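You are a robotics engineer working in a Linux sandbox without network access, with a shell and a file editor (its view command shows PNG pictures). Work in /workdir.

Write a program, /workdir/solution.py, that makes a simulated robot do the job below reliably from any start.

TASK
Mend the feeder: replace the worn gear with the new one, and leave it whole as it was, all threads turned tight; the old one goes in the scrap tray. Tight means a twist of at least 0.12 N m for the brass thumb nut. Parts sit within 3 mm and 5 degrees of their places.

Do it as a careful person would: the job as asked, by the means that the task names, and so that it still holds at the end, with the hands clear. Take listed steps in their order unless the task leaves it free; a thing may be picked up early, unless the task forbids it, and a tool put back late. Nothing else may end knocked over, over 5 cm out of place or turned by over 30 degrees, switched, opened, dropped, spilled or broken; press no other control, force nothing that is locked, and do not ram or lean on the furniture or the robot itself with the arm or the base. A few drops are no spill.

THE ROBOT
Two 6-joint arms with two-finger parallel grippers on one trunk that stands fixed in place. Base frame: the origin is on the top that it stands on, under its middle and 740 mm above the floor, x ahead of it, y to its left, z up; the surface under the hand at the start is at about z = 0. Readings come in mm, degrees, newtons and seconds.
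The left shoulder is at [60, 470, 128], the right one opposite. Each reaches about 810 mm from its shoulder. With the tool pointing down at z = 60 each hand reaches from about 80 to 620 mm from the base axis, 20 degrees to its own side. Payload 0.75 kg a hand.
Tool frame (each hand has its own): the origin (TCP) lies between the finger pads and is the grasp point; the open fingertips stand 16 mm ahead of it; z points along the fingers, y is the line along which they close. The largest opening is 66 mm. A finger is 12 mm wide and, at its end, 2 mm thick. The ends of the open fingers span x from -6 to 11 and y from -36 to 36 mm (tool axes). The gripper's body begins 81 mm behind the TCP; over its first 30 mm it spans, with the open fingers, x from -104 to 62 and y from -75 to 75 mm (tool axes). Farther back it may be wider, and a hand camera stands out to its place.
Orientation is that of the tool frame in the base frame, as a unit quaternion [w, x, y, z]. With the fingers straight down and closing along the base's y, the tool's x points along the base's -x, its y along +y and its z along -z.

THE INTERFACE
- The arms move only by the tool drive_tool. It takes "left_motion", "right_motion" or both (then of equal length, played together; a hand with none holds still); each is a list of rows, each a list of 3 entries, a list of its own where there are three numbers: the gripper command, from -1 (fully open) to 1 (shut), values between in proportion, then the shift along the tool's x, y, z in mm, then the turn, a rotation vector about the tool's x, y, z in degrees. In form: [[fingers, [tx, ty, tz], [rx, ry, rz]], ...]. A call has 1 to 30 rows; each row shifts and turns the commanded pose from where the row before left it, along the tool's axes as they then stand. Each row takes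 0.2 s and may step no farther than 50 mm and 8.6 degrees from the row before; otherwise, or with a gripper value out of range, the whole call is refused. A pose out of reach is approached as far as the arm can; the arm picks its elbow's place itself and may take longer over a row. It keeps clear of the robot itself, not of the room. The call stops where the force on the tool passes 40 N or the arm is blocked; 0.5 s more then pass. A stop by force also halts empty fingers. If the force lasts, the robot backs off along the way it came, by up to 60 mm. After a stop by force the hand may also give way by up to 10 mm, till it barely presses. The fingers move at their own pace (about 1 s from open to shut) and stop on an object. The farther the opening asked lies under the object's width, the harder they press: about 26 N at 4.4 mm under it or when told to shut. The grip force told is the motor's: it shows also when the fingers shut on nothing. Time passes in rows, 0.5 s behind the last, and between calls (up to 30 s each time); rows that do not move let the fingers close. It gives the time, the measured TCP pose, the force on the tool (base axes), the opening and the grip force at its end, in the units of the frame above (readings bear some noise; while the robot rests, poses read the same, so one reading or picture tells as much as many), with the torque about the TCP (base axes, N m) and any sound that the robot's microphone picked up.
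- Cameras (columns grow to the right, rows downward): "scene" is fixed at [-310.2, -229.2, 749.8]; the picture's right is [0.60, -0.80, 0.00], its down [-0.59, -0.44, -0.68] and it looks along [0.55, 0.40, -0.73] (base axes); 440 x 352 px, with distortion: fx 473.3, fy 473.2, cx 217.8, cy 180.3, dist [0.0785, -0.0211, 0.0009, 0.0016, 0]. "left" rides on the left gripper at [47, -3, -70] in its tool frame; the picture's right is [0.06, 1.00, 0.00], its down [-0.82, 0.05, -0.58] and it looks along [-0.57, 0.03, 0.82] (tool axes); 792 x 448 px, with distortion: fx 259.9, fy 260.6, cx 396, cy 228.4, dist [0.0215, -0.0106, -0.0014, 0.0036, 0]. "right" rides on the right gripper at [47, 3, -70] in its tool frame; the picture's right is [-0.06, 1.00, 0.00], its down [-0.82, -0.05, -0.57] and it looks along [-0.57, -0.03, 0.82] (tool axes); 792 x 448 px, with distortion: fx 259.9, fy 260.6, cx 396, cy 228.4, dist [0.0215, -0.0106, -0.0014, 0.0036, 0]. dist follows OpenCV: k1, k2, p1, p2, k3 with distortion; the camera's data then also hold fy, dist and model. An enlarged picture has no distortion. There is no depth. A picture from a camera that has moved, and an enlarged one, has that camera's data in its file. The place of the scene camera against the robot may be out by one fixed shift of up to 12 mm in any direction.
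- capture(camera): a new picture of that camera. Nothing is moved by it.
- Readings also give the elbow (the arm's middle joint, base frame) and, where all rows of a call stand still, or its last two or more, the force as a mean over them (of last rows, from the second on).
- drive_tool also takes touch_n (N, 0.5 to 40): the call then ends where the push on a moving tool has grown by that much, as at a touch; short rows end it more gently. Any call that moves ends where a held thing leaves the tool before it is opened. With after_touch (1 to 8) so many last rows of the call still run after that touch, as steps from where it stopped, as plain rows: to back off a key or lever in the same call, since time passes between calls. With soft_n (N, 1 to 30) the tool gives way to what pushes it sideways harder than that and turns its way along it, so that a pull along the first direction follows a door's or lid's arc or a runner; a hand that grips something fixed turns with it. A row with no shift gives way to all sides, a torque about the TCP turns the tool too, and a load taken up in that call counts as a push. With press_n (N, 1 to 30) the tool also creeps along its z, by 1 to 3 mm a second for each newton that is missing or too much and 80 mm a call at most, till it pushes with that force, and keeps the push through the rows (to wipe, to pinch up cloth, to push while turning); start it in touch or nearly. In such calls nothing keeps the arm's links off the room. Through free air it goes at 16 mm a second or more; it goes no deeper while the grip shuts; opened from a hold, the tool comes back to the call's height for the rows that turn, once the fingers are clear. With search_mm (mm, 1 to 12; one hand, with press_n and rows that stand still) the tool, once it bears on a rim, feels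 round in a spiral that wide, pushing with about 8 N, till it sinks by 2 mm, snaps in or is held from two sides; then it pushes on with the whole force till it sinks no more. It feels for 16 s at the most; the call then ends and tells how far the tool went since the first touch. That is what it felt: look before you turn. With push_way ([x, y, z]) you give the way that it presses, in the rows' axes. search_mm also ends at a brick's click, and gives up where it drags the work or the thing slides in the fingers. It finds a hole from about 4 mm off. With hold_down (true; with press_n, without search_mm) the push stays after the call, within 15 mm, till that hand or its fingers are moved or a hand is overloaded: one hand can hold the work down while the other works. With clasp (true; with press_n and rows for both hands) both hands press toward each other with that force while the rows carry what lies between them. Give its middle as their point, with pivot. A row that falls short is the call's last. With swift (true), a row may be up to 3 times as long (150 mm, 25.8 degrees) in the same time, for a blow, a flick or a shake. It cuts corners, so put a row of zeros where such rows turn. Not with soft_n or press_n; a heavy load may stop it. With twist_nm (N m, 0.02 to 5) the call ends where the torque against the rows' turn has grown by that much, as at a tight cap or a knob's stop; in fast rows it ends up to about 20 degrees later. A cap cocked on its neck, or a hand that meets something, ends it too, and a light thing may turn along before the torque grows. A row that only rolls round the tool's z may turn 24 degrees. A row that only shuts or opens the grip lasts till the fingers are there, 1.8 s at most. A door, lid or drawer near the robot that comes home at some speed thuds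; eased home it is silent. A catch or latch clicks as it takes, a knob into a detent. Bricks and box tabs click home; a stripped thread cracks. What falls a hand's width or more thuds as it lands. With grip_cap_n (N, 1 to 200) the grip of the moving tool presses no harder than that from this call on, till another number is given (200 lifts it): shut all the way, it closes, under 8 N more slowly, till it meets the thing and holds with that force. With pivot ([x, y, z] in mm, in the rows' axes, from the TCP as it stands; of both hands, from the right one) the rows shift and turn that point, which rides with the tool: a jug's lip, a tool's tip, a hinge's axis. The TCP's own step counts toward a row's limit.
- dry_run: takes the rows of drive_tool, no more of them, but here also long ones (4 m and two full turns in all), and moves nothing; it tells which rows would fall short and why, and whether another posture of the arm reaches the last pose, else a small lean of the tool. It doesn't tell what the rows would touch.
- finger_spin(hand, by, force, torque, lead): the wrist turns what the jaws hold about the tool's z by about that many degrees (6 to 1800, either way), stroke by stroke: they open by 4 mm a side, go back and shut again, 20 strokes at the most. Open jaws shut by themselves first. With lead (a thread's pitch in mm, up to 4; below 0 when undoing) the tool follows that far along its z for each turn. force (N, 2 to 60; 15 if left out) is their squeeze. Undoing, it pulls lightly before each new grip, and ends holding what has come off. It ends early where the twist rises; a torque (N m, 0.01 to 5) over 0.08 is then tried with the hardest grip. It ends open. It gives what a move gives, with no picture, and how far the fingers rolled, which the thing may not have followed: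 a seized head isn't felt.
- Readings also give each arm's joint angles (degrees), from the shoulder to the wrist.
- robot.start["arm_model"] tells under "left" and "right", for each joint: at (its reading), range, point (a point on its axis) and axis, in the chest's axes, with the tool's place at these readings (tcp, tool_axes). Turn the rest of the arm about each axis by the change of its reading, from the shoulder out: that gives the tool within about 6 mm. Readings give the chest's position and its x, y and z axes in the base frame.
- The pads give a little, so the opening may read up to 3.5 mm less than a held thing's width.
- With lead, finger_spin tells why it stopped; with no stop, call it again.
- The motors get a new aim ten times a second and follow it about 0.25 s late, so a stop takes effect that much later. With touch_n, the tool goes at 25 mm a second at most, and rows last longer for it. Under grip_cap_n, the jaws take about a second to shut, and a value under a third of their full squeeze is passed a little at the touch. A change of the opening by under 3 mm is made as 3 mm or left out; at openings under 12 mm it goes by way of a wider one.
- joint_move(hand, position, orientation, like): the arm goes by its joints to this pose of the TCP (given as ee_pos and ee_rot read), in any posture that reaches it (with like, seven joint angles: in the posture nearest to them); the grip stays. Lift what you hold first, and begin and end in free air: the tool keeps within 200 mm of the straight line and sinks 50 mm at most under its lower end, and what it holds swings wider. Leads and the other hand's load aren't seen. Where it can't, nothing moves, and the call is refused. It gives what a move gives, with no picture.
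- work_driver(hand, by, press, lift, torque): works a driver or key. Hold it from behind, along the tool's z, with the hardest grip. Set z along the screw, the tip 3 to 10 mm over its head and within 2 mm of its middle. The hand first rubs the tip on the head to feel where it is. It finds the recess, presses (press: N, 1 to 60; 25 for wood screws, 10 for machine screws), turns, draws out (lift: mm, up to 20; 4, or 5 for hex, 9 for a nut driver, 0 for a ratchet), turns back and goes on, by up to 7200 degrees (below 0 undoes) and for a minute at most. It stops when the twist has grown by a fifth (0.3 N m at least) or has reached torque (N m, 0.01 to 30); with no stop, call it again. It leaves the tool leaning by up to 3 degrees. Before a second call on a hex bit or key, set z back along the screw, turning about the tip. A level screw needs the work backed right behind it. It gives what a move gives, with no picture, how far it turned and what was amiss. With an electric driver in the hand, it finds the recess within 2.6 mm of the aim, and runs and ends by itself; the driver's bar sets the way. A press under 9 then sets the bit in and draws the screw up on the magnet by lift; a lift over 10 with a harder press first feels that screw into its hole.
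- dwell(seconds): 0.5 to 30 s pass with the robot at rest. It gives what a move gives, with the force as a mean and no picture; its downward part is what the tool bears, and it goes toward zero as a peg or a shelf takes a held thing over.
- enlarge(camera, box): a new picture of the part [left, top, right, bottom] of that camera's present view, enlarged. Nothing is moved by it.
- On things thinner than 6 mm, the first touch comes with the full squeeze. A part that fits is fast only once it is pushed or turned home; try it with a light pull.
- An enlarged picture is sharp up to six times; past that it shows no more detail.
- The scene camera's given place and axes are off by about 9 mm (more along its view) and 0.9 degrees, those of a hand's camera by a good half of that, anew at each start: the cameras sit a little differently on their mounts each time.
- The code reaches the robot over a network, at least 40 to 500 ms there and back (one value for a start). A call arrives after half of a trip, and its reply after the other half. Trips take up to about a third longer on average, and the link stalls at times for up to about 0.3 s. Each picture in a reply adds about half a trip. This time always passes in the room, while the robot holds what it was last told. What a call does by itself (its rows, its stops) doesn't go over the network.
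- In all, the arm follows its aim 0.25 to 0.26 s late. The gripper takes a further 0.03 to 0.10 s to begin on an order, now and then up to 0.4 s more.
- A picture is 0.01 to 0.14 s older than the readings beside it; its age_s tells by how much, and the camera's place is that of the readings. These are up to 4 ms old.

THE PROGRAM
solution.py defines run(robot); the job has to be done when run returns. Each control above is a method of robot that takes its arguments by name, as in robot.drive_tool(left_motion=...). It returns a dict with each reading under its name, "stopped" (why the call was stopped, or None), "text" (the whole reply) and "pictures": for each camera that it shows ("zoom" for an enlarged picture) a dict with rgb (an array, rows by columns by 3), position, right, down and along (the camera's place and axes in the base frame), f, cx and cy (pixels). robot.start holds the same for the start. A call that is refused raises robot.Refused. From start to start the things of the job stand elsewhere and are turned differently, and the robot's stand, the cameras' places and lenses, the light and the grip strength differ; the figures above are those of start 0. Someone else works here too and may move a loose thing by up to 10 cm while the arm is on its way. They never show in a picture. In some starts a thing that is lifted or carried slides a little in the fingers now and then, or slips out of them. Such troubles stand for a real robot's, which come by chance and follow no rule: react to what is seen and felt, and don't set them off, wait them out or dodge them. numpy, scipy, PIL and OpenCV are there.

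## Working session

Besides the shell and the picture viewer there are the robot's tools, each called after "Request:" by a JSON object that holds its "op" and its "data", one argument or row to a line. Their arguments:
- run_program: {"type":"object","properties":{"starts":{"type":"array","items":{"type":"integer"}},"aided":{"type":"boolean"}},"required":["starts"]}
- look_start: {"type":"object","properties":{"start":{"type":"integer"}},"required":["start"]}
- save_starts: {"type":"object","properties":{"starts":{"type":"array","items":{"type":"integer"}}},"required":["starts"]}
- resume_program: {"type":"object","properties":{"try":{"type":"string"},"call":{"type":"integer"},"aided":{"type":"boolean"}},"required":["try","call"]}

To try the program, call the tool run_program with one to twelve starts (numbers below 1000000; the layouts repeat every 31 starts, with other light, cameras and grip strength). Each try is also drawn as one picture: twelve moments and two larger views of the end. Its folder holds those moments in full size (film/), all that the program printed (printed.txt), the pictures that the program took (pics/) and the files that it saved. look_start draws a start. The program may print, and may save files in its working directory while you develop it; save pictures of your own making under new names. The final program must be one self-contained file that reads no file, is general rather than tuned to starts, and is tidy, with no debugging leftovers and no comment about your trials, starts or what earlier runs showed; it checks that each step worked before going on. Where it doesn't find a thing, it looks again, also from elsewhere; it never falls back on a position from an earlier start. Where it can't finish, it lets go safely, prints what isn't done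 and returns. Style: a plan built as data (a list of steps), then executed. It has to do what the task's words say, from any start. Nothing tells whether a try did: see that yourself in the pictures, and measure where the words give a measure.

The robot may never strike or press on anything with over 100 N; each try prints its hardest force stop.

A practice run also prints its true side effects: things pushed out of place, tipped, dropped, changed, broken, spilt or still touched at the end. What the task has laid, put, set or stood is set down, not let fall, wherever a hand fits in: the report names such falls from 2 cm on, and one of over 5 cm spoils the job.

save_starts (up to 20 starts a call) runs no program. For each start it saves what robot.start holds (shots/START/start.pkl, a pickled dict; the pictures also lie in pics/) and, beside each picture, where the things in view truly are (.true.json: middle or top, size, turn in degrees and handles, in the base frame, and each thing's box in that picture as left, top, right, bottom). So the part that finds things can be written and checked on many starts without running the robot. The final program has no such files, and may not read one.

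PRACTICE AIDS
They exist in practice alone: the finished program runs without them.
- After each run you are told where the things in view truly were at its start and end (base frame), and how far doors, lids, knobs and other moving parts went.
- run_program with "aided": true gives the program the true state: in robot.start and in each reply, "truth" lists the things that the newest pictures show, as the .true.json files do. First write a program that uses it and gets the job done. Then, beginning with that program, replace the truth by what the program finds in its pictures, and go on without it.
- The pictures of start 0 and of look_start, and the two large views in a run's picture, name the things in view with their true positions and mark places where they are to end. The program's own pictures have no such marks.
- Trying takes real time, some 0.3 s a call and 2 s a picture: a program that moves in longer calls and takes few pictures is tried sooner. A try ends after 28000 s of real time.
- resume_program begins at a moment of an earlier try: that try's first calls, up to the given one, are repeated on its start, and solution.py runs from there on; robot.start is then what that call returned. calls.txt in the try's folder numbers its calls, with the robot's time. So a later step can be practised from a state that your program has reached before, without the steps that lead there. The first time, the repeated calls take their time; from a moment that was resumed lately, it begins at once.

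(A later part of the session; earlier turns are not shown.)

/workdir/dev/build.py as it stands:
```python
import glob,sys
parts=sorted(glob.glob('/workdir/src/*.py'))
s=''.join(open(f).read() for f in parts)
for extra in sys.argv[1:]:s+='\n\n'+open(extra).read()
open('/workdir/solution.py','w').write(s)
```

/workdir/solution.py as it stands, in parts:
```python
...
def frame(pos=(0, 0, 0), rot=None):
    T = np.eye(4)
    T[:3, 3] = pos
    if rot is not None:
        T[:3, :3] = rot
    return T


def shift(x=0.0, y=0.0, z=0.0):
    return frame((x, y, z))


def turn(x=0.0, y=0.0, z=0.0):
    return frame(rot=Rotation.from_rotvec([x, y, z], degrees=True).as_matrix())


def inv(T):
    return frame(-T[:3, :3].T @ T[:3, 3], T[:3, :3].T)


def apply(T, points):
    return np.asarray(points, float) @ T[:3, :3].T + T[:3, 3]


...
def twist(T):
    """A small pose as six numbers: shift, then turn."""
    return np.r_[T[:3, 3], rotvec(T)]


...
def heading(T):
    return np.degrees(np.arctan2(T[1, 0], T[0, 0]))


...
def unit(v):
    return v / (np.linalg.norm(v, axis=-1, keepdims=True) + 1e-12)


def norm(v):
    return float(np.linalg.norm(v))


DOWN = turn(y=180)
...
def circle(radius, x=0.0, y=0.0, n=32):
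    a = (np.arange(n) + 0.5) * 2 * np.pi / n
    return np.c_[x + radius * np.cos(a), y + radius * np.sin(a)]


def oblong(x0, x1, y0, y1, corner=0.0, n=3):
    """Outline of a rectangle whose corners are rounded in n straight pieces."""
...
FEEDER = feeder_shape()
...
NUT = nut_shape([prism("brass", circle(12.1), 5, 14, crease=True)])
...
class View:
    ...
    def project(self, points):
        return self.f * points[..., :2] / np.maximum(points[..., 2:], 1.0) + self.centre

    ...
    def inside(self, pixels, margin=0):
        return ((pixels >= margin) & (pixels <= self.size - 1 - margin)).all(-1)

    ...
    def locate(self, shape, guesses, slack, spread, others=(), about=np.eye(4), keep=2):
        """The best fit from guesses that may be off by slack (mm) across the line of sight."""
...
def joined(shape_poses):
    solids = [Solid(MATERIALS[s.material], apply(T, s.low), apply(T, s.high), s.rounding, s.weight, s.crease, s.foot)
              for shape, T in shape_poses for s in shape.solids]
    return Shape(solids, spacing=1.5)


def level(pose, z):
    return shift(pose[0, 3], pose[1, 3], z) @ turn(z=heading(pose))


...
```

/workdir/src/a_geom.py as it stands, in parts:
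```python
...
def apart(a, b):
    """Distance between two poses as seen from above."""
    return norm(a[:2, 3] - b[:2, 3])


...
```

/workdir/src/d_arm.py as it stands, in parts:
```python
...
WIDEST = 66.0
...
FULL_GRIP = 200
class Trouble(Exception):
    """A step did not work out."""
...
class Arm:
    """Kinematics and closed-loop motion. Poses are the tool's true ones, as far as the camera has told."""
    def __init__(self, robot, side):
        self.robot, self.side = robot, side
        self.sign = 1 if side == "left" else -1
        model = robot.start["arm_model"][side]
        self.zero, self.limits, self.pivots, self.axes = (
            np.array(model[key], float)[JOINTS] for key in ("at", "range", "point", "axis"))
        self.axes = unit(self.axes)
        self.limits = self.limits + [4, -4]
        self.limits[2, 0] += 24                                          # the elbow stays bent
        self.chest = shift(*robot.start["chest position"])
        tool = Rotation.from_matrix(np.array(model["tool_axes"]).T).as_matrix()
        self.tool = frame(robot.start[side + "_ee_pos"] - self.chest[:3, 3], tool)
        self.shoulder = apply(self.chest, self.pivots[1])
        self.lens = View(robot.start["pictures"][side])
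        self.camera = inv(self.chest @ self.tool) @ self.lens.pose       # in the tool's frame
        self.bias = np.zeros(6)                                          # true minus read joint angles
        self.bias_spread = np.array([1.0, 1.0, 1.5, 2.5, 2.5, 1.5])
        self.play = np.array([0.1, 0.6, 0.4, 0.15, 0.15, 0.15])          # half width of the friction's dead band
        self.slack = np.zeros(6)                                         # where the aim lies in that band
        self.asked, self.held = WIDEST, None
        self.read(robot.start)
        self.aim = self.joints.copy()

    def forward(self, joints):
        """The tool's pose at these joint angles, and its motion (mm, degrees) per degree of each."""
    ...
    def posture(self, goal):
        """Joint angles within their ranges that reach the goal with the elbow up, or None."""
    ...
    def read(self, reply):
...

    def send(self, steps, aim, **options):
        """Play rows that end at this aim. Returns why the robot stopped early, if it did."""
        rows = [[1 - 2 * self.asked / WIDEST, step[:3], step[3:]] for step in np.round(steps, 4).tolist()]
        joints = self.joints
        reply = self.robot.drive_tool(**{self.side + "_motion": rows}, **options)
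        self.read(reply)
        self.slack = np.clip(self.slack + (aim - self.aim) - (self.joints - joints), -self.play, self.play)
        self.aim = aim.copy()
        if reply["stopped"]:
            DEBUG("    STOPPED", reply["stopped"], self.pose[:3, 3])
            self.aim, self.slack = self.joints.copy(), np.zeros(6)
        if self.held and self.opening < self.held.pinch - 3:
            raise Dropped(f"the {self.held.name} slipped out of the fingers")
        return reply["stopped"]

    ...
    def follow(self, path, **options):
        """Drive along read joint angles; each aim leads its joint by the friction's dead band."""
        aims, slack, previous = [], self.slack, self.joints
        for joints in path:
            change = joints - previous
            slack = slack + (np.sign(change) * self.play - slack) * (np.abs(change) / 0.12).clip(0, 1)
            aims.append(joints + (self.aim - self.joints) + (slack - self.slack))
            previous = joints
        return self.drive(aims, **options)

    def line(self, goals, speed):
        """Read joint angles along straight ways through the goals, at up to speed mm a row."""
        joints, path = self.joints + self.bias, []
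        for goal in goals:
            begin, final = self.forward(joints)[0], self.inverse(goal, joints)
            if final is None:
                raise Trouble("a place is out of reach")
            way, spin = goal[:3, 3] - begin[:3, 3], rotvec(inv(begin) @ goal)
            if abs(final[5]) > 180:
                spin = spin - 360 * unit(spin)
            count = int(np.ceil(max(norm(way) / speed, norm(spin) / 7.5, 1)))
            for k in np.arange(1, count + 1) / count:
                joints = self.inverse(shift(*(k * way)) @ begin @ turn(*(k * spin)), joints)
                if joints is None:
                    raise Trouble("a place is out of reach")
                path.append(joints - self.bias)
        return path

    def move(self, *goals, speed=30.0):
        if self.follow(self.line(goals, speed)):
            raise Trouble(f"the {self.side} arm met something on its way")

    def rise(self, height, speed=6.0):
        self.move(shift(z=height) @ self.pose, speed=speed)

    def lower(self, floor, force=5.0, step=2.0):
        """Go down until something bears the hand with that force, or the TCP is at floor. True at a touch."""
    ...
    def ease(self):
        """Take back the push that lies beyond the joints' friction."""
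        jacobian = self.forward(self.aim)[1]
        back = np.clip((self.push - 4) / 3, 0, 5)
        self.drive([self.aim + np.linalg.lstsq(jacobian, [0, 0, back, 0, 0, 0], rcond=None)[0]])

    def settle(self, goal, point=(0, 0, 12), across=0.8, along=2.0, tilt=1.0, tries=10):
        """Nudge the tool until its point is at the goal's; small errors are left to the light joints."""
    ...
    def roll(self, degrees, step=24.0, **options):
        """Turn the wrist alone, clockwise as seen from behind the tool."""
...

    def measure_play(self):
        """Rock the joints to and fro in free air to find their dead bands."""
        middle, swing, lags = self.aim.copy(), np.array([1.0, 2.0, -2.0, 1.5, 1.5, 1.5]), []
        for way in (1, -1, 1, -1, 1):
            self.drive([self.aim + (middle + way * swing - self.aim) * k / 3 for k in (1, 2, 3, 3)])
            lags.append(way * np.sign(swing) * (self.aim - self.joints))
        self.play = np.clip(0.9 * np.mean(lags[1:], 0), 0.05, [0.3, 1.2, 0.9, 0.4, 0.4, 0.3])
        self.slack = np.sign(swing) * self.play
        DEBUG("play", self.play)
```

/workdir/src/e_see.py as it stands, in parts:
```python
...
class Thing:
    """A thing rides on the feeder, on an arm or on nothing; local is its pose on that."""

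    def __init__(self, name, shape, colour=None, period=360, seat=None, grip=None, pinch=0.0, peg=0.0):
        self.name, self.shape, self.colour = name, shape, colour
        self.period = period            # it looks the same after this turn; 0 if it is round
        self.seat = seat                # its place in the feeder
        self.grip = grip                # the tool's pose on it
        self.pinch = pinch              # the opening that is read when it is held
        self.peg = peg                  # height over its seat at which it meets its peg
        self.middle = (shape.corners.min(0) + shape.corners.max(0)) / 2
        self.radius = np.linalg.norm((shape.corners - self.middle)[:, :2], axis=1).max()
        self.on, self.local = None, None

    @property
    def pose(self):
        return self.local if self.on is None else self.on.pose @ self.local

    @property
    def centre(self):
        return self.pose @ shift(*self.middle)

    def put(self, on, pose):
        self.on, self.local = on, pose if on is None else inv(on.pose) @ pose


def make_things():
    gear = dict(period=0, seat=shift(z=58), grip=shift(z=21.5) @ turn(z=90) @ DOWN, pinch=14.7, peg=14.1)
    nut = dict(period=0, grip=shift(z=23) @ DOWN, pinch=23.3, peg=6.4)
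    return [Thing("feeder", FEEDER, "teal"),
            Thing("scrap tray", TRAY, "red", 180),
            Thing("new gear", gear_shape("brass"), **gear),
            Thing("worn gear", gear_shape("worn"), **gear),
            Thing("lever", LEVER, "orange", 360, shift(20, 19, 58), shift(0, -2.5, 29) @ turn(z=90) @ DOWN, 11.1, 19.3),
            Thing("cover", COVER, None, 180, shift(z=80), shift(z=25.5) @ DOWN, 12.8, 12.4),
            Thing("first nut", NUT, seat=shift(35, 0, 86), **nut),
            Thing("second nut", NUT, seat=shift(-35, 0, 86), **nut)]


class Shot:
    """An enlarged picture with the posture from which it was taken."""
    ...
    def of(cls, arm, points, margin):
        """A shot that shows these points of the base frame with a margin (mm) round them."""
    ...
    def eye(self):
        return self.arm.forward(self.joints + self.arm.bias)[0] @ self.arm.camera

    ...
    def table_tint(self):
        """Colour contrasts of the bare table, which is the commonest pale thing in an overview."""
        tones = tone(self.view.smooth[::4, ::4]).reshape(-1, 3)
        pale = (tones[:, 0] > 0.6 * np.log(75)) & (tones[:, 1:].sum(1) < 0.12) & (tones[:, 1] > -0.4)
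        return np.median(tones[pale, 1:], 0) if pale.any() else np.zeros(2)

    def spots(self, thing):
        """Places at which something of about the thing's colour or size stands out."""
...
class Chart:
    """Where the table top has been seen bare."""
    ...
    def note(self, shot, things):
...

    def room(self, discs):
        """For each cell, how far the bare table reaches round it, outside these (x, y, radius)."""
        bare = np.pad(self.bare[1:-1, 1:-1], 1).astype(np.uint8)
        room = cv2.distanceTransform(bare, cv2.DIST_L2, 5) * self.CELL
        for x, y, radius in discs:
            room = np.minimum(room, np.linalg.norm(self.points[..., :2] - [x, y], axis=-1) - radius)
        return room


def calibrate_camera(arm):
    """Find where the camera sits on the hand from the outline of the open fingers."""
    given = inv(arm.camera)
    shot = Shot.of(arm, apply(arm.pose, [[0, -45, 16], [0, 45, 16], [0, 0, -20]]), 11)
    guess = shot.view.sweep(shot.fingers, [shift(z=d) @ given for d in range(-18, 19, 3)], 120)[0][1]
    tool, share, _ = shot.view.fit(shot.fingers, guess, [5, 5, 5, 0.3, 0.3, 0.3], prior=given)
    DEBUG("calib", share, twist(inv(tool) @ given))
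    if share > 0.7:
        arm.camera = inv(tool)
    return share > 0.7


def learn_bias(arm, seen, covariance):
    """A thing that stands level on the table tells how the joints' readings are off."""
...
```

View /workdir/tmp/m.png

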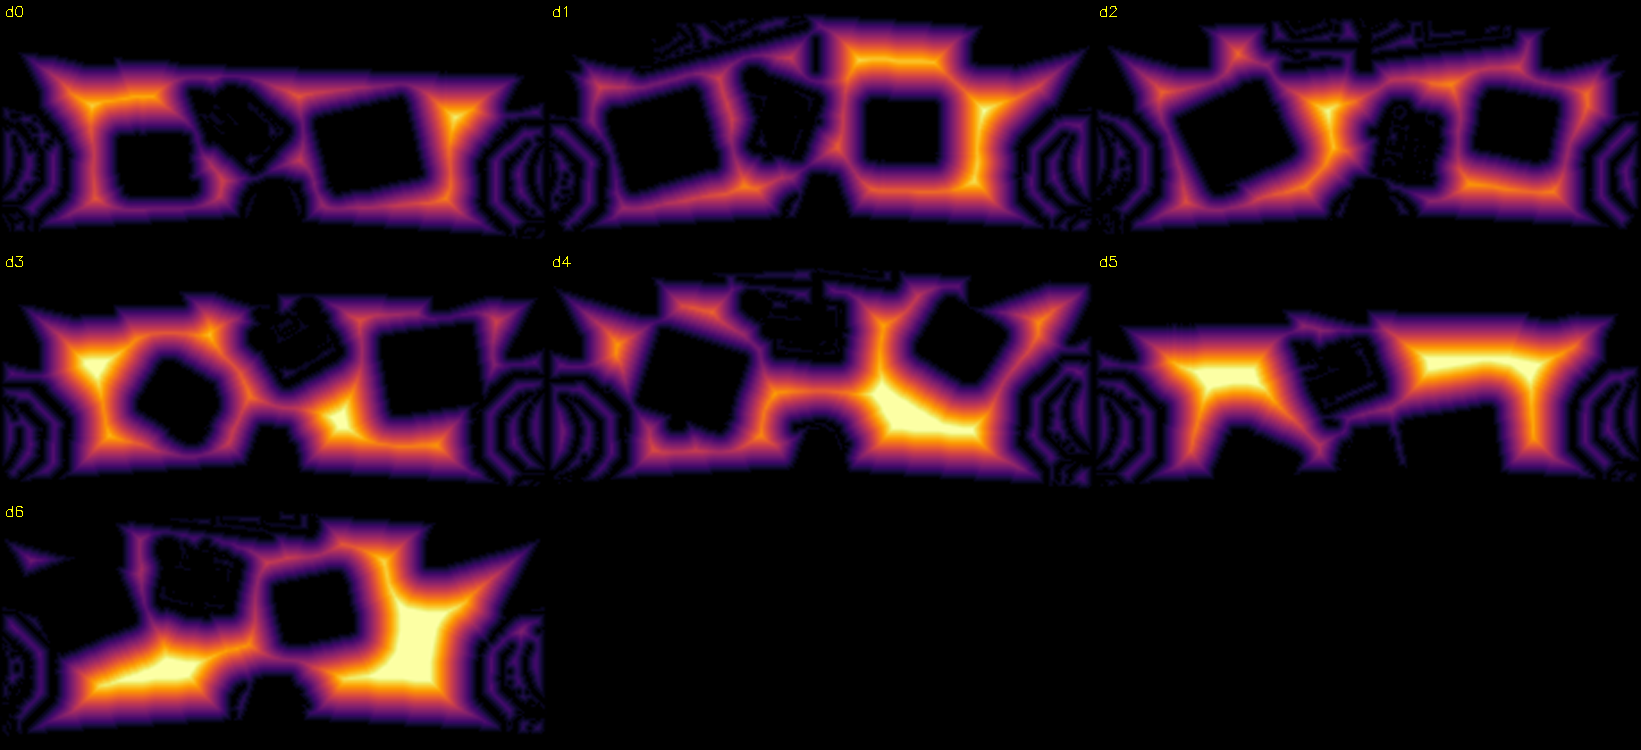

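```bash
cd /workdir; python3 - <<'E'
p='/workdir/src/e_see.py';s=open(p).read()
a=s.index("    def room(self, discs):");b=s.index("def calibrate_camera")
s=s[:a]+'''    def cells(self, points):
        index = np.round((points[..., :2] - self.points[0, 0, :2]) / self.CELL).astype(int)
        return tuple(np.moveaxis(index.clip(0, np.array(self.bare.shape) - 1), -1, 0))

    def room(self, taken):
        """For each cell, how far the bare table reaches round it, short of the taken points."""
        bare = np.pad(self.bare[1:-1, 1:-1], 1).astype(np.uint8)
        bare[self.cells(taken)] = 0
        return cv2.distanceTransform(bare, cv2.DIST_L2, 5) * self.CELL

    def front(self, y, least):
        """The x at which the bare table ends ahead, at each y."""
        x = self.points[:, 0, 0]
        ends = x[(~self.bare & (x >= least)[:, None] | (x == x[-1])[:, None]).argmax(0)]
        return np.interp(y, self.points[0, :, 1], ends)


'''+s[b:]
open(p,'w').write(s)

p='/workdir/src/d_arm.py';s=open(p).read()
s=s.replace('''        self.play = np.array([0.1, 0.6, 0.4, 0.15, 0.15, 0.15])          # half width of the friction's dead band
''','''        self.friction = np.array([0.1, 0.6, 0.4, 0.15, 0.15, 0.15])      # half width of the dead band at 400 mm
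''')
s=s.replace('''        self.asked, self.held = WIDEST, None
        self.read(robot.start)''','''        self.asked, self.held, self.table_tint = WIDEST, None, np.zeros(2)
        self.read(robot.start)''')
s=s.replace('''    def send(self, steps''','''    @property
    def load(self):
        """The shoulder's friction grows with the arm's extension."""
        return np.array([1, norm(self.pose[:2, 3] - self.shoulder[:2]) / 400, 1, 1, 1, 1])

    @property
    def play(self):
        return self.friction * self.load

    def above(self, goal, height):
        """The goal raised by that height, or by as much of it as the arm reaches."""
        while height > 0 and self.posture(shift(z=height) @ goal) is None:
            height -= 5
        return shift(z=max(0, height)) @ goal

    def send(self, steps''')
s=s.replace('''        joints = self.joints
        reply = self.robot.drive_tool(**{self.side + "_motion": rows}, **options)
        self.read(reply)
        self.slack = np.clip(self.slack + (aim - self.aim) - (self.joints - joints), -self.play, self.play)''','''        joints = self.joints
        reply = self.robot.drive_tool(**{self.side + "_motion": rows}, **options)
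        self.read(reply)
        self.slack = np.clip(self.slack + (aim - self.aim) - (self.joints - joints), -self.play, self.play)''')
s=s.replace('''        aims, slack, previous = [], self.slack, self.joints
        for joints in path:
            change = joints - previous
            slack = slack + (np.sign(change) * self.play - slack)''','''        aims, slack, previous, play = [], self.slack, self.joints, self.play
        for joints in path:
            change = joints - previous
            slack = slack + (np.sign(change) * play - slack)''')
s=s.replace('''        self.play = np.clip(0.9 * np.mean(lags[1:], 0), 0.05, [0.3, 1.2, 0.9, 0.4, 0.4, 0.3])
''','''        self.friction = np.clip(0.9 * np.mean(lags[1:], 0) / self.load, 0.05, [0.3, 1.0, 0.9, 0.4, 0.4, 0.3])
''').replace('DEBUG("play", self.play)','DEBUG("friction", self.friction)').replace("def measure_play","def measure_friction")
open(p,'w').write(s)
E
cat > src/f_bench.py <<'E'


# ---------------------------------------------------------------- getting about and looking

def rim(x0, x1, y0, y1, z):
    """Points round a level rectangle."""
    corners = oblong(x0, x1, y0, y1)
    points = np.vstack([np.linspace(a, b, int(norm(b - a) / 15) + 2) for a, b in zip(corners, np.roll(corners, 1, 0))])
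    return np.c_[points, np.full(len(points), z)]


HAND = np.vstack([rim(-35, 35, -75, 75, -81), rim(-104, 62, -25, 25, -81), rim(35, 62, -21, 21, -60),
                  rim(-19, 17, -38, 38, -30)])
TRAVEL = 165.0                      # height of the TCP on its ways
OVERVIEW = 300.0
OVERVIEW_PLACES = [(30, 250), (190, 290), (150, 100)]
SLOPE = 0.36                        # how far a standing leaflet leans back for each mm of height


class Lost(Trouble):
    """A thing is not where it was last seen."""

    def __init__(self, thing):
        super().__init__(f"the {thing.name} is not to be seen")
        self.thing = thing


class Bench:
    """Both arms, the things on the table, and the ways between them."""

    def __init__(self, robot):
        self.arms = [Arm(robot, side) for side in ("left", "right")]
        self.things = {thing.name: thing for thing in make_things()}
        self.feeder, self.tray = self.things["feeder"], self.things["scrap tray"]
        for thing in self.things.values():
            if thing.seat is not None and thing.name != "new gear":
                thing.on, thing.local = self.feeder, thing.seat
        self.chart, self.shots, self.assemblies = Chart(), [], {}

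    def placed(self):
        return [t for t in self.things.values() if t.local is not None and (t.on is not self.feeder or self.found)]

    @property
    def found(self):
        return self.feeder.local is not None

    # ---- ways

    def clearance(self, tool):
        """How far the hand's body stays from the table, the mast, the arms' bases, the feeder and the leaflet."""
        x, y, z = apply(tool, HAND).T
        posts = [(0, 0, 22, 1000), (0, 0, 52, 70)]
        posts += [(*arm.shoulder[:2], radius, top) for arm in self.arms for radius, top in ((125, 45), (80, 200))]
        gaps = [z + 15, x + SLOPE * z + 60]
        if self.found:
            gaps.append(self.chart.front(y, self.feeder.pose[0, 3] + 85) + SLOPE * z - x)
            if tool[2, 3] < 60:
                posts.append((*self.feeder.pose[:2, 3], 55, 100))
        gaps += [np.maximum(np.hypot(x - px, y - py) - radius, z - top) for px, py, radius, top in posts]
        return float(np.min(gaps))

    def cost(self, arm, tool):
        """How awkward a pose is for an arm; infinite if it cannot come down to it from above."""
        joints = arm.posture(tool)
        if joints is None or arm.posture(shift(z=max(0, 140 - tool[2, 3])) @ tool) is None:
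            return np.inf
        return 3 * max(0, 22 - self.clearance(tool)) + 0.05 * abs(joints[5]) + max(0, abs(joints[5]) - 150)

    def travel(self, arm, goal):
        """Up, across round the mast, and down to the goal; the other arm makes way first."""
        for other in self.arms:
            if other is not arm and other.sign * other.pose[1, 3] < 370:
                self.go_home(other)
        self.cross(arm, goal)

    def cross(self, arm, goal):
        first, last = (arm.above(T, TRAVEL - T[2, 3]) for T in (arm.pose, goal))
        middle = (first[:3, 3] + last[:3, 3]) / 2
        routes = [[first, last, goal]]
        for out in (170, 220):
            via = np.r_[max(middle[0], out), arm.sign * max(arm.sign * middle[1], 60), middle[2]]
            routes.append([first, frame(via, first[:3, :3]), frame(via, last[:3, :3]), last, goal])
        best = -np.inf, None
        for route in routes:
            try:
                path = arm.line(route, 35)
            except Trouble:
                continue
            x, y, _ = np.vstack([apply(arm.forward(joints + arm.bias)[0], HAND) for joints in path]).T
            gap = np.hypot(x, y).min() - 22
            best = max(best, (min(gap, 12) - 0.01 * len(path), route), key=lambda option: option[0])
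        if best[1] is None:
            raise Trouble("a place is out of reach")
        arm.move(*best[1], speed=35)

    def go_home(self, arm):
        self.cross(arm, shift(200, 400 * arm.sign, OVERVIEW) @ DOWN)

    def unfold(self, arm):
        """Rise over the leaflet, leaning the tool outward where the reach is short, and go home."""
        pose = arm.pose
        outward = unit(np.cross(pose[:3, 3] - arm.shoulder, [0, 0, 1]))
        raised = [shift(*pose[:2, 3], max(pose[2, 3], OVERVIEW)) @ turn(*(outward * angle)) @ frame(rot=pose[:3, :3])
                  for angle in range(0, 60, 5)]
        arm.move(next((goal for goal in raised if arm.posture(goal) is not None), pose))
        arm.move(shift(200, 400 * arm.sign, OVERVIEW) @ DOWN)

    def watch(self, arm, point, height):
        """Go where the hand's camera sees this point from that much above it."""
        options = []
        for yaw in range(0, 360, 30):
            for back in (0.2, 0.35, 0.5, 0.7):
                tool = shift(*point) @ turn(z=yaw) @ shift(-back * (height + 70) + 47, 0, height) @ DOWN
                options.append((self.cost(arm, tool) + 40 * back, tool))
        cost, tool = min(options, key=lambda option: option[0])
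        if np.isfinite(cost):
            self.travel(arm, tool)
        return np.isfinite(cost)

    def nearest_arm(self, pose):
        return min(self.arms, key=lambda arm: norm(pose[:2, 3] - arm.shoulder[:2]))

    # ---- looking

    def assembly(self):
        """The feeder with the parts that are on it, as one shape."""
        parts = tuple(thing for thing in self.things.values() if thing.on is self.feeder)
        if parts not in self.assemblies:
            self.assemblies[parts] = joined([(FEEDER, np.eye(4))] + [(part.shape, part.seat) for part in parts])
        return self.assemblies[parts]

    def scenery(self, shot, leave_out=()):
        """The fingers and the known things as (shape, pose) in a shot's frame."""
        world, tool = inv(shot.eye), inv(shot.arm.camera)
        return [(shot.fingers, tool)] + [(thing.shape, (tool @ thing.local) if thing.on is shot.arm else world @ thing.pose)
                                         for thing in self.placed() if thing not in leave_out
                                         and (thing.on not in self.arms or thing.on is shot.arm)]

    def look_at_feeder(self, arm, slack=0.0):
        """Measure where the feeder stands; it may be off by slack (mm)."""
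        feeder = self.feeder
        shot = Shot.of(arm, apply(feeder.pose, FEEDER.corners), slack + 3)
        seen = prior = inv(arm.eye) @ level(feeder.pose, 0)
        if slack:
            parts = [thing for thing in self.things.values() if thing.on is feeder]
            guesses = [seen @ turn(z=angle) for angle in np.linspace(-0.4, 0.4, 5) * slack]
            seen = prior = shot.view.locate(self.assembly(), guesses, slack, [10, 10, 10, 3, 3, 8],
                                            self.scenery(shot, [feeder, *parts]), shift(z=60))[0]
            feeder_was, feeder.local = feeder.local, arm.eye @ seen
        seen, share, covariance = shot.view.fit(FEEDER, seen, [5, 5, 3, 1.5, 1.5, 3], self.scenery(shot, [feeder]),
                                                (12, 8, 5, 3, 2.5), prior, shift(z=60))
        DEBUG("  feeder", slack, share, twist(inv(feeder.pose) @ arm.eye @ seen), "at", (arm.eye @ seen)[:3, 3], KEEP(shot, feeder, seen))
        if share < 0.45:
            if not slack:
                return self.look_at_feeder(arm, 20)
            feeder.local = feeder_was
            raise Lost(feeder)
        learn_bias(arm, seen, covariance)
        feeder.local = arm.eye @ seen
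        return shot

    def look_at(self, arm, thing, slack):
        """Measure where a thing stands; it may be off by slack (mm)."""
        if thing is self.feeder:
            return self.look_at_feeder(arm, slack)
        shot = Shot.of(arm, apply(thing.pose, thing.shape.corners), slack + 3)
        angles = np.linspace(-0.5, 0.5, 5) * slack if thing.period else [0]
        guesses = [inv(arm.eye) @ thing.pose @ turn(z=angle) for angle in angles]
        seen, share, _ = shot.view.locate(thing.shape, guesses, slack, [5, 5, 5, 1, 1, 5],
                                          self.scenery(shot, [thing, self.tray]), shift(*thing.middle))
        DEBUG("  " + thing.name, slack, share, twist(inv(thing.pose) @ arm.eye @ seen), "at", (arm.eye @ seen)[:3, 3], KEEP(shot, thing, seen))
        if share < 0.55:
            raise Lost(thing)
        thing.put(thing.on, arm.eye @ seen)
        return shot

    def look_in_hand(self, arm):
        """Measure how the held thing sits between the fingers."""
        thing = arm.held
        shot = Shot.of(arm, apply(thing.pose, thing.shape.corners), 6)
        pads = inv(thing.local) @ shift(z=12)
        guess, others = inv(arm.camera) @ thing.local, self.scenery(shot, [thing])
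        spread = [2, 0.4, 2, 0.7, 3, 0.7]
        seen, share, _ = shot.view.fit(thing.shape, guess, spread, others, (20, 12, 8, 5, 3, 2.5), about=pads)
        if share < 0.7:
            guesses = [guess @ pads @ turn(y=angle) @ inv(pads) for angle in range(-20, 21, 5)]
            seen, share, _ = max((seen, share, _), shot.view.locate(thing.shape, guesses, 6, spread, others, pads),
                                 key=lambda fit: fit[1])
        DEBUG("  in hand", thing.name, share, twist(shift(z=-12) @ arm.camera @ seen @ pads), KEEP(shot, thing, seen))
        if share > 0.35:
            thing.local = arm.camera @ seen
        return share > 0.35

    def overlook(self, offset=(0, 0)):
        """Take pictures of the whole work area from above."""
        self.shots = []
        for arm in self.arms:
            for x, y in np.add(OVERVIEW_PLACES, offset):
                self.travel(arm, shift(x, y * arm.sign, OVERVIEW) @ DOWN)
                self.shots.append(Shot(arm, [198, 0, 594, 224]))
                DEBUG("  overview", KEEP(self.shots[-1], None, None))
            arm.table_tint = np.median([shot.table_tint() for shot in self.shots if shot.arm is arm], 0)

    def sightings(self, thing):
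        """Poses in which the overview pictures may show a thing, the likeliest first."""
        shape = self.assembly() if thing is self.feeder else thing.shape
        known = [other for other in self.placed() if other is not thing and other.on is None]
        found = []
        for shot in self.shots:
            others = self.scenery(shot, [thing, self.tray] + [t for t in self.things.values() if t.on is thing])
            for spot in shot.spots(thing)[:3 if thing.colour else 20]:
                if any(norm(spot[:2] - other.centre[:2, 3]) < 0.7 * other.radius for other in known) or \
                        not (-90 < spot[0] < 420 and abs(spot[1]) < 480):
                    continue
                guesses = [inv(shot.eye) @ shift(*spot) @ turn(z=yaw) @ shift(*-thing.middle)
                           for yaw in range(0, thing.period or 1, 15)]
                seen, share, _ = shot.view.locate(shape, guesses, 0.7 * thing.radius + 4, [10, 10, 10, 3, 3, 8],
                                                  others, shift(*thing.middle), keep=1)
                shown = shot.view.inside(shot.view.project(apply(seen, shape.corners))).mean()
                found.append((share * shown ** 0.5, shot.eye @ seen))
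        poses = []
        for score, pose in sorted(found, key=lambda sighting: -sighting[0]):
            if score > 0.45 and all(apart(pose, better) > 25 or thing.period for better in poses):
                DEBUG("  sighting", thing.name, score, pose[:3, 3], heading(pose))
                poses.append(pose)
        return poses[:4]

    def confirm(self, thing, pose):
        """Go and look closely whether the thing stands about there."""
        thing.put(None, level(pose, 0 if thing.seat is None else 4))
        arm = self.nearest_arm(pose)
        try:
            if not self.watch(arm, thing.centre[:3, 3], 150):
                return False
            self.look_at(arm, thing, 30)
        except Lost:
            return False
        return True

    def find(self, thing, fresh=True):
        """Look for a thing all over the work area, and again from other places."""
        for offset in ((0, 0), (40, -40), (-30, 40)):
            thing.on, thing.local = None, None
            if fresh or any(offset):
                self.overlook(offset)
            if any(self.confirm(thing, pose) for pose in self.sightings(thing)):
                return
        thing.local = None
        raise Trouble(f"the {thing.name} cannot be found")

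    def redraw_chart(self, shots):
        for shot in shots:
            self.chart.note(shot, self.scenery(shot))

    def free_place(self, thing, arms):
        """A bare place on the table for the held thing, where all these arms reach it."""
        outline = lambda t: t.shape.points[::7]
        taken = [apply(other.pose, np.vstack([outline(other), other.middle + np.c_[circle(24), np.zeros(32)]]))
                 for other in self.placed() if other.on is None]
        room, grid = self.chart.room(np.vstack(taken)), self.chart.points[::3, ::3].reshape(-1, 3)
        grip = inv(thing.local)
        footprint = np.vstack([outline(thing), apply(grip, rim(-9, 9, -24, 24, 0))])
        options = []
        for yaw in range(0, 360, 30):
            gaps = room[self.chart.cells(grid[:, None] + apply(turn(z=yaw), footprint))].min(1)
            for gap, point in zip(gaps[gaps > 5], grid[gaps > 5]):
                far = [norm(point[:2] - arm.shoulder[:2]) for arm in arms]
                if 190 < min(far) and max(far) < 545:
                    awkward = 2 * max(0, 20 - gap) + 0.04 * norm(point - self.feeder.pose[:3, 3])
                    options.append((awkward, shift(*point) @ turn(z=yaw)))
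        best = np.inf, None
        for awkward, pose in sorted(options, key=lambda option: option[0]):
            if awkward < best[0] and self.clearance(pose @ grip) > 5:
                best = min(best, (awkward + self.cost(thing.on, pose @ grip), pose), key=lambda option: option[0])
        if best[1] is None:
            raise Trouble(f"there is no free place for the {thing.name}")
        DEBUG("  place", thing.name, best[0], best[1][:2, 3], heading(best[1]))
        return best[1]
E
cat > src/g_job.py <<'E'


# ---------------------------------------------------------------- the steps of the job

THREAD = 5.5                        # turns, and mm, from a nut's seat to the end of its thread
NUT_OPENING = 30.0


class Job(Bench):

    def survey(self):
        """Calibrate both arms and find the feeder, the tray, the new gear and the bare parts of the table."""
        for arm in self.arms:
            self.unfold(arm)
        for arm in self.arms:
            for yaw in (0, -60, 60, 120):
                self.travel(arm, shift(150, 170 * arm.sign, OVERVIEW) @ turn(z=yaw * arm.sign) @ DOWN)
                if calibrate_camera(arm):
                    break
            else:
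                raise Trouble(f"the {arm.side} camera does not show the fingers")
            arm.measure_friction()
        self.find(self.feeder)
        self.main = self.nearest_arm(self.feeder.pose)
        for arm in sorted(self.arms, key=lambda arm: arm is not self.main):
            if self.watch(arm, self.feeder.centre[:3, 3], 130):
                self.look_at_feeder(arm, 25)
        self.find(self.tray, fresh=False)
        self.find(self.things["new gear"], fresh=False)
        self.redraw_chart(self.shots)

    # ---- handling

    def approach(self, arm, target, goal):
        """Come down to 20 mm over goal(), measuring the target's place on the way."""
        self.travel(arm, arm.above(goal(), 60))
        self.look_at(arm, target, 25)
        arm.move(arm.above(goal(), 24), speed=12)
        arm.settle(arm.above(goal(), 20), across=1.5, along=4, tries=3)
        self.look_at(arm, target, 0 if target is self.feeder else 6)

    def grips(self, thing, pose):
        """The ways to hold a thing that stands at this pose, in its own frame."""
        free = thing.shape is NUT or (not thing.period and pose[2, 3] < 30)
        pads = shift(x=0 if thing.shape is NUT else -2)
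        return [thing.grip @ turn(z=spin) @ pads for spin in range(0, 360, 30 if free else 180)]

    def reach(self, arm, thing, pose):
        return min(self.cost(arm, pose @ grip) for grip in self.grips(thing, pose))

    def take(self, arm, thing):
        """Grip a thing where it stands and lift it clear."""
        def awkward(grip):
            later = self.cost(arm, self.feeder.pose @ thing.seat @ grip) if thing.period == 360 else 0
            return self.cost(arm, thing.pose @ grip) + min(later, 300)

        seated = thing.on is self.feeder
        grip = min(self.grips(thing, thing.pose), key=awkward)
        goal = lambda: (thing.pose if seated else level(thing.pose, thing.pose[2, 3])) @ grip
        arm.grip(NUT_OPENING if thing.shape is NUT else thing.pinch + (12 if seated else 18))
        self.approach(arm, thing.on or thing, goal)
        arm.settle(shift(z=17) @ goal(), across=1.2, along=4, tries=4)
        arm.move(goal(), speed=4)
        miss = arm.settle(goal(), across=1.0)
        DEBUG("  take", thing.name, miss, arm.push)
        if norm(miss[:2]) > 2.5 or abs(miss[2]) > 4:
            raise Trouble(f"the fingers do not get round the {thing.name}")
        arm.grip(0)
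        if abs(arm.opening - thing.pinch) > 2.5:
            raise Trouble(f"the fingers missed the {thing.name}")
        held = inv(grip) if thing.period else inv(thing.grip @ frame(grip[:3, :3].T @ (grip - thing.grip)[:3, 3]))
        off = (inv(arm.pose) @ goal())[:3, 3]
        thing.on, thing.local, arm.held = arm, shift(off[0], 0, off[2]) @ held, thing
        arm.rise(thing.peg + 8 if seated else 12, speed=3)
        arm.move(arm.above(arm.pose, 20), speed=8)
        if not self.look_in_hand(arm):
            raise Trouble(f"the {thing.name} does not sit well in the fingers")

    def let_go(self, arm, on, opening):
        """Open the fingers, draw them off and see that the thing stays."""
        thing = arm.held
        arm.ease()
        thing.put(on, thing.pose)
        arm.grip(opening)
        arm.rise(22, speed=5)
        if on:
            self.look_at_feeder(arm)
        self.look_at(arm, thing, 5)

    def set_down(self, arm, pose):
        """Stand the held thing on what is at this pose."""
        thing = arm.held
        self.look_in_hand(arm)
        goal = pose @ inv(thing.local)
        arm.move(shift(z=12) @ goal, speed=10)
        arm.settle(shift(z=8) @ goal, across=3, along=4, tries=2)
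        if not arm.lower(goal[2, 3] - 15):
            raise Trouble(f"nothing bears the {thing.name}")
        DEBUG("  down", thing.name, thing.pose[:3, 3])
        self.let_go(arm, None, thing.pinch + 16)

    def park(self, arm, arms):
        """Stand the held thing on a bare part of the table."""
        thing = arm.held
        pose = self.free_place(thing, arms)
        self.travel(arm, arm.above(pose @ inv(thing.local), 60))
        self.set_down(arm, pose)

    def hold(self, thing, fitness):
        """Get a thing into the hand that is fittest to go on with it, by way of the table if it has to."""
        for _ in range(3):
            able = [arm for arm in self.arms if np.isfinite(fitness(arm))]
            if not able:
                raise Trouble(f"no arm reaches the place for the {thing.name}")
            if thing.on not in self.arms:
                costs = {arm: self.reach(arm, thing, thing.pose) + min(fitness(arm), 1000) for arm in self.arms}
                arm = min(costs, key=lambda arm: costs[arm] + 0.2 * norm(thing.pose[:2, 3] - arm.shoulder[:2]))
                if not np.isfinite(costs[arm]):
                    raise Trouble(f"no arm reaches the {thing.name}")
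                self.take(arm, thing)
            if thing.on in able:
                return thing.on
            self.park(thing.on, [thing.on, able[0]])
        raise Trouble(f"the {thing.name} cannot be handed over")

    def seat_fitness(self, thing):
        return lambda arm: self.reach(arm, thing, self.feeder.pose @ thing.seat)

    def set_aside(self, thing):
        if thing.on is not None:
            arm = self.hold(thing, self.seat_fitness(thing))
            self.park(arm, [arm])

    def scrap(self, thing):
        floor = lambda: level(self.tray.pose, 4)
        arm = self.hold(thing, lambda arm: self.reach(arm, thing, floor()))
        spin = min(range(0, 360, 30), key=lambda spin: self.cost(arm, floor() @ turn(z=spin) @ inv(thing.local)))
        self.travel(arm, arm.above(floor() @ turn(z=spin) @ inv(thing.local), 130))
        self.look_at(arm, self.tray, 25)
        arm.move(shift(z=45) @ floor() @ turn(z=spin) @ inv(thing.local), speed=20)
        self.set_down(arm, floor() @ turn(z=spin))
        if np.abs((inv(self.tray.pose) @ thing.centre)[:3, 3] / [45, 35, 20]).max() > 1:
            raise Trouble(f"the {thing.name} is not in the tray")

    def slide_on(self, arm, spin):
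        """Lower the held part over its peg. Returns when it has sunk as far as it goes without turning."""
        thing = arm.held
        seat = lambda: self.feeder.pose @ thing.seat @ turn(z=spin)
        goal = lambda height: seat() @ shift(z=height) @ inv(thing.local)
        rest = THREAD if thing.shape is NUT else 0.0
        self.approach(arm, self.feeder, lambda: goal(thing.peg))
        for _ in range(8):
            self.look_in_hand(arm)
            bore = thing.local[:3, 3]
            arm.move(goal(thing.peg + 5), speed=4)
            for _ in range(4):
                arm.settle(goal(thing.peg + 3.5), bore, across=0.4, along=1.8, tilt=0.7)
                self.look_at_feeder(arm)
                off = twist(inv(seat()) @ thing.pose)
                DEBUG("  aim", off)
                if norm(off[:2]) < 0.55 and off[2] < thing.peg + 6:
                    break
            arm.lower(goal(rest - 5)[2, 3])
            self.look_at_feeder(arm)
            self.look_in_hand(arm)
            off = twist(inv(seat()) @ thing.pose)
            DEBUG("  landed", off, arm.push, TRUTH(arm))
            if off[2] < rest + 2.5 and norm(off[:2]) < 1.2:
                return
            arm.rise(thing.peg + 6 - off[2], speed=3)
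        raise Trouble(f"the {thing.name} does not go onto its peg")

    def fit(self, thing):
        arm = self.hold(thing, self.seat_fitness(thing))
        spin = min(range(0, 360, thing.period or 180),
                   key=lambda spin: self.cost(arm, self.feeder.pose @ thing.seat @ turn(z=spin) @ inv(thing.local)))
        self.slide_on(arm, spin)
        self.let_go(arm, self.feeder, thing.pinch + 12)
        off = twist(inv(thing.seat @ turn(z=spin)) @ thing.local)
        DEBUG("  seated", off)
        if norm(off[:3]) > 2.5 or norm(off[3:5]) > 4:
            raise Trouble(f"the {thing.name} does not sit in its place")
        thing.local = thing.seat

    # ---- the nuts

    def sector(self, arm, nut):
        """The widest turn of the hand round a stud, as the headings at its anticlockwise and clockwise ends."""
        stud = (self.feeder.pose @ nut.seat)[:3, 3]
        natural = np.degrees(np.arctan2(*(stud - arm.shoulder)[1::-1]))
        best = run = []
        for yaw in natural + np.arange(-150, 151, 10):
            tool = shift(*stud) @ turn(z=yaw) @ nut.grip
            x, y, _ = apply(tool, HAND).T
            run = run + [yaw] if np.hypot(x, y).min() > min(40, norm(stud[:2]) - 82) else []
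            best = max(best, run, key=len)
        return best[-1], best[0]

    def wrench_pose(self, nut, yaw):
        return shift(*nut.pose[:3, 3]) @ turn(z=yaw) @ nut.grip

    def reach_nut(self, arm, nut, yaw):
        """Bring the open fingers round a nut on its stud."""
        arm.grip(NUT_OPENING)
        self.approach(arm, self.feeder, lambda: self.wrench_pose(nut, yaw))
        arm.settle(shift(z=15) @ self.wrench_pose(nut, yaw), across=1.2, along=4, tries=4)
        arm.move(self.wrench_pose(nut, yaw), speed=4)

    def grip_nut(self, arm, nut, yaw, force=FULL_GRIP):
        self.look_at_feeder(arm)
        miss = arm.settle(self.wrench_pose(nut, yaw), across=0.9, tilt=1.5)
        arm.grip(0, force)
        DEBUG("  grip", miss, arm.opening, nut.local[2, 3])
        if abs(arm.opening - nut.pinch) > 2.5:
            raise Trouble(f"the fingers missed the {nut.name}")

    def screwed(self, nut, degrees):
        """Reckon where the thread has taken a nut after a clockwise turn."""
        nut.local = nut.seat @ shift(z=np.clip(nut.local[2, 3] - nut.seat[2, 3] - degrees / 360, 0, THREAD))

    def measure_nut(self, arm, nut):
        """Draw the fingers off a nut and see how high over its seat it is."""
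        arm.rise(16, speed=5)
        self.look_at_feeder(arm)
        self.look_at(arm, nut, 4)
        off = (inv(nut.seat) @ nut.local)[:3, 3]
        DEBUG("  nut at", off, TRUTH(arm))
        nut.local = nut.seat @ shift(z=np.clip(off[2], 0, THREAD))
        return off[2]

    def unscrew(self, nut):
        """Turn a nut until it lies loose on the end of its stud."""
        arm = self.main
        last, first = self.sector(arm, nut)
        self.reach_nut(arm, nut, first)
        for _ in range(int(np.ceil((THREAD + 0.8) * 360 / (last - first)))):
            self.grip_nut(arm, nut, first)
            arm.roll(first - last)
            self.screwed(nut, first - last)
            arm.grip(NUT_OPENING)
            arm.roll(last - first)
        if self.measure_nut(arm, nut) < THREAD - 1.5:
            raise Trouble(f"the {nut.name} has not come up its thread")
        nut.local = nut.seat @ shift(z=THREAD)

    def start_nut(self, nut):
        """Set a nut on its stud and give it a first turn."""
        arm = self.hold(nut, lambda arm: 0 if arm is self.main else np.inf)
        first, last = self.sector(arm, nut)
        self.slide_on(arm, first - heading(self.feeder.pose))
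        arm.roll(first - last, 12)
        DEBUG("  started", arm.push, TRUTH(arm))
        nut.on, nut.local = self.feeder, nut.seat @ shift(z=THREAD)
        arm.ease()
        arm.grip(NUT_OPENING)
        arm.roll(last - first)

    def screw_down(self, nut):
        arm = self.main
        first, last = self.sector(arm, nut)
        for _ in range(int(np.ceil(4 * 360 / (first - last)))):
            self.grip_nut(arm, nut, first)
            arm.roll(first - last)
            DEBUG("  stroke", arm.torque, arm.push, TRUTH(arm))
            self.screwed(nut, first - last)
            arm.grip(NUT_OPENING)
            arm.roll(last - first)
        self.measure_nut(arm, nut)

    def withdraw(self):
        for arm in self.arms:
            self.go_home(arm)


PLAN = [
    (Job.survey,),
    (Job.unscrew, "first nut"), (Job.set_aside, "first nut"),
    (Job.unscrew, "second nut"), (Job.set_aside, "second nut"),
    (Job.set_aside, "cover"),
    (Job.set_aside, "lever"),
    (Job.scrap, "worn gear"),
    (Job.fit, "new gear"),
    (Job.fit, "lever"),
    (Job.fit, "cover"),
    (Job.start_nut, "first nut"), (Job.screw_down, "first nut"),
    (Job.start_nut, "second nut"), (Job.screw_down, "second nut"),
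    (Job.withdraw,),
]
E
cat > dev/xh.py <<'E'
import pickle,time,traceback,os,glob
np.set_printoptions(precision=2,suppress=True,linewidth=200)
LOG=[];STATE={};CLOCK=[0]
def DEBUG(*a):
    print('%.0f'%CLOCK[0],*[('%.2f'%x if isinstance(x,(float,np.floating)) else x) for x in a])
def KEEP(shot,thing,seen):
    a=shot.arm
    LOG.append(dict(tag=thing.name if thing else 'overview',t=CLOCK[0],h=a.side,rgb=cv2.imencode('.jpg',shot.view.rgb,[1,96])[1],f=shot.view.f,c=shot.view.centre,cam=a.camera,pose=a.pose,w=a.opening,T=seen,
        things={t.name:inv(a.eye)@t.pose for t in JOB.placed()},held=a.held.name if a.held else None))
    return '#%d'%(len(LOG)-1)
def TRUTH(arm):
    if not AIDED:return ''
    r=arm.robot.capture(camera=arm.side)
    return [(t['name'][-8:],t['centre'],t['yaw'],t['tilt']) for t in r.get('truth',[]) if 'centre' in t and t['centre'][2]>40 and 'leaf' not in t['name']]
class Spy:
    def __init__(s,r):s.r=r;s.start=r.start;s.n=0;s.last=None
    def __getattr__(s,k):
        def f(**kw):
            r=getattr(s.r,k)(**kw);s.n+=1
            if 'clock' in r:
                CLOCK[0]=r['clock'];s.last=r
                extra=[l for l in r['text'].split('\n') if not l.startswith(('left_','right_','chest','clock')) and l.strip()]
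                if extra and k!='capture':DEBUG('    TEXT',' | '.join(extra)[:300])
            return r
        return f
def snapshot(job):
    who=lambda o:None if o is None else o.side if isinstance(o,Arm) else o.name
    return dict(arms=[{k:(who(v) if k=='held' else v) for k,v in vars(a).items() if k not in('robot','lens')} for a in job.arms],
        things={n:(who(t.on),t.local) for n,t in job.things.items()},bare=job.chart.bare.copy(),main=who(getattr(job,'main',None)))
def restore(job,st):
    who=lambda n:None if n is None else job.things.get(n) or job.arms[n=='right']
    for a,d in zip(job.arms,st['arms']):vars(a).update(d);a.held=who(a.held)
    for n,(on,l) in st['things'].items():job.things[n].on=who(on);job.things[n].local=l
    job.chart.bare=st['bare'];job.main=who(st['main'])
def begin(robot):
    global JOB,AIDED
    AIDED='truth' in robot.start;spy=Spy(robot);first=0;CLOCK[0]=robot.start['clock']
    if robot.start['clock']>1:
        best=None
        for f in glob.glob('/workdir/runs/*/state.pkl'):
            S=pickle.load(open(f,'rb'))
            for i,st in S['steps'].items():
                d=abs(st['clock']-robot.start['clock'])+np.abs(np.array(st['q'])-np.r_[robot.start['left_joint angles'],robot.start['right_joint angles']]).max()
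                if best is None or d<best[0]:best=(d,S,i,f)
        d,S,first,f=best;print('resume',f,first,d);spy.start=S['start'];JOB=Job(spy);restore(JOB,S['steps'][first]['job'])
        for a in JOB.arms:a.read(robot.start)
    else:JOB=Job(spy)
    STATE.update(start={k:v for k,v in spy.start.items() if k!='truth'},steps={})
    return spy,JOB,first
def mark(spy,job,i):
    r=spy.dwell(seconds=0.5)
    STATE['steps'][i]=dict(clock=r['clock'],q=np.r_[r['left_joint angles'],r['right_joint angles']],job=pickle.loads(pickle.dumps(snapshot(job))))
    DEBUG('== step',i,PLAN[i][0].__name__,PLAN[i][1:],'call',spy.n)
def finish():
    pickle.dump(LOG,open('log.pkl','wb'));pickle.dump(STATE,open('state.pkl','wb'))
E
cat > dev/x5.py <<'E'
def run(robot):
  spy,job,first=begin(robot)
  try:
    for i,(action,*names) in list(enumerate(PLAN))[first:]:
        mark(spy,job,i);action(job,*[job.things[n] for n in names])
  except Exception:
    print(traceback.format_exc()[-700:])
  finally:finish()
E
python3 dev/build.py dev/xh.py dev/x5.py; python3 -c "import runpy;runpy.run_path('solution.py')"
```

```text
(no output)
```

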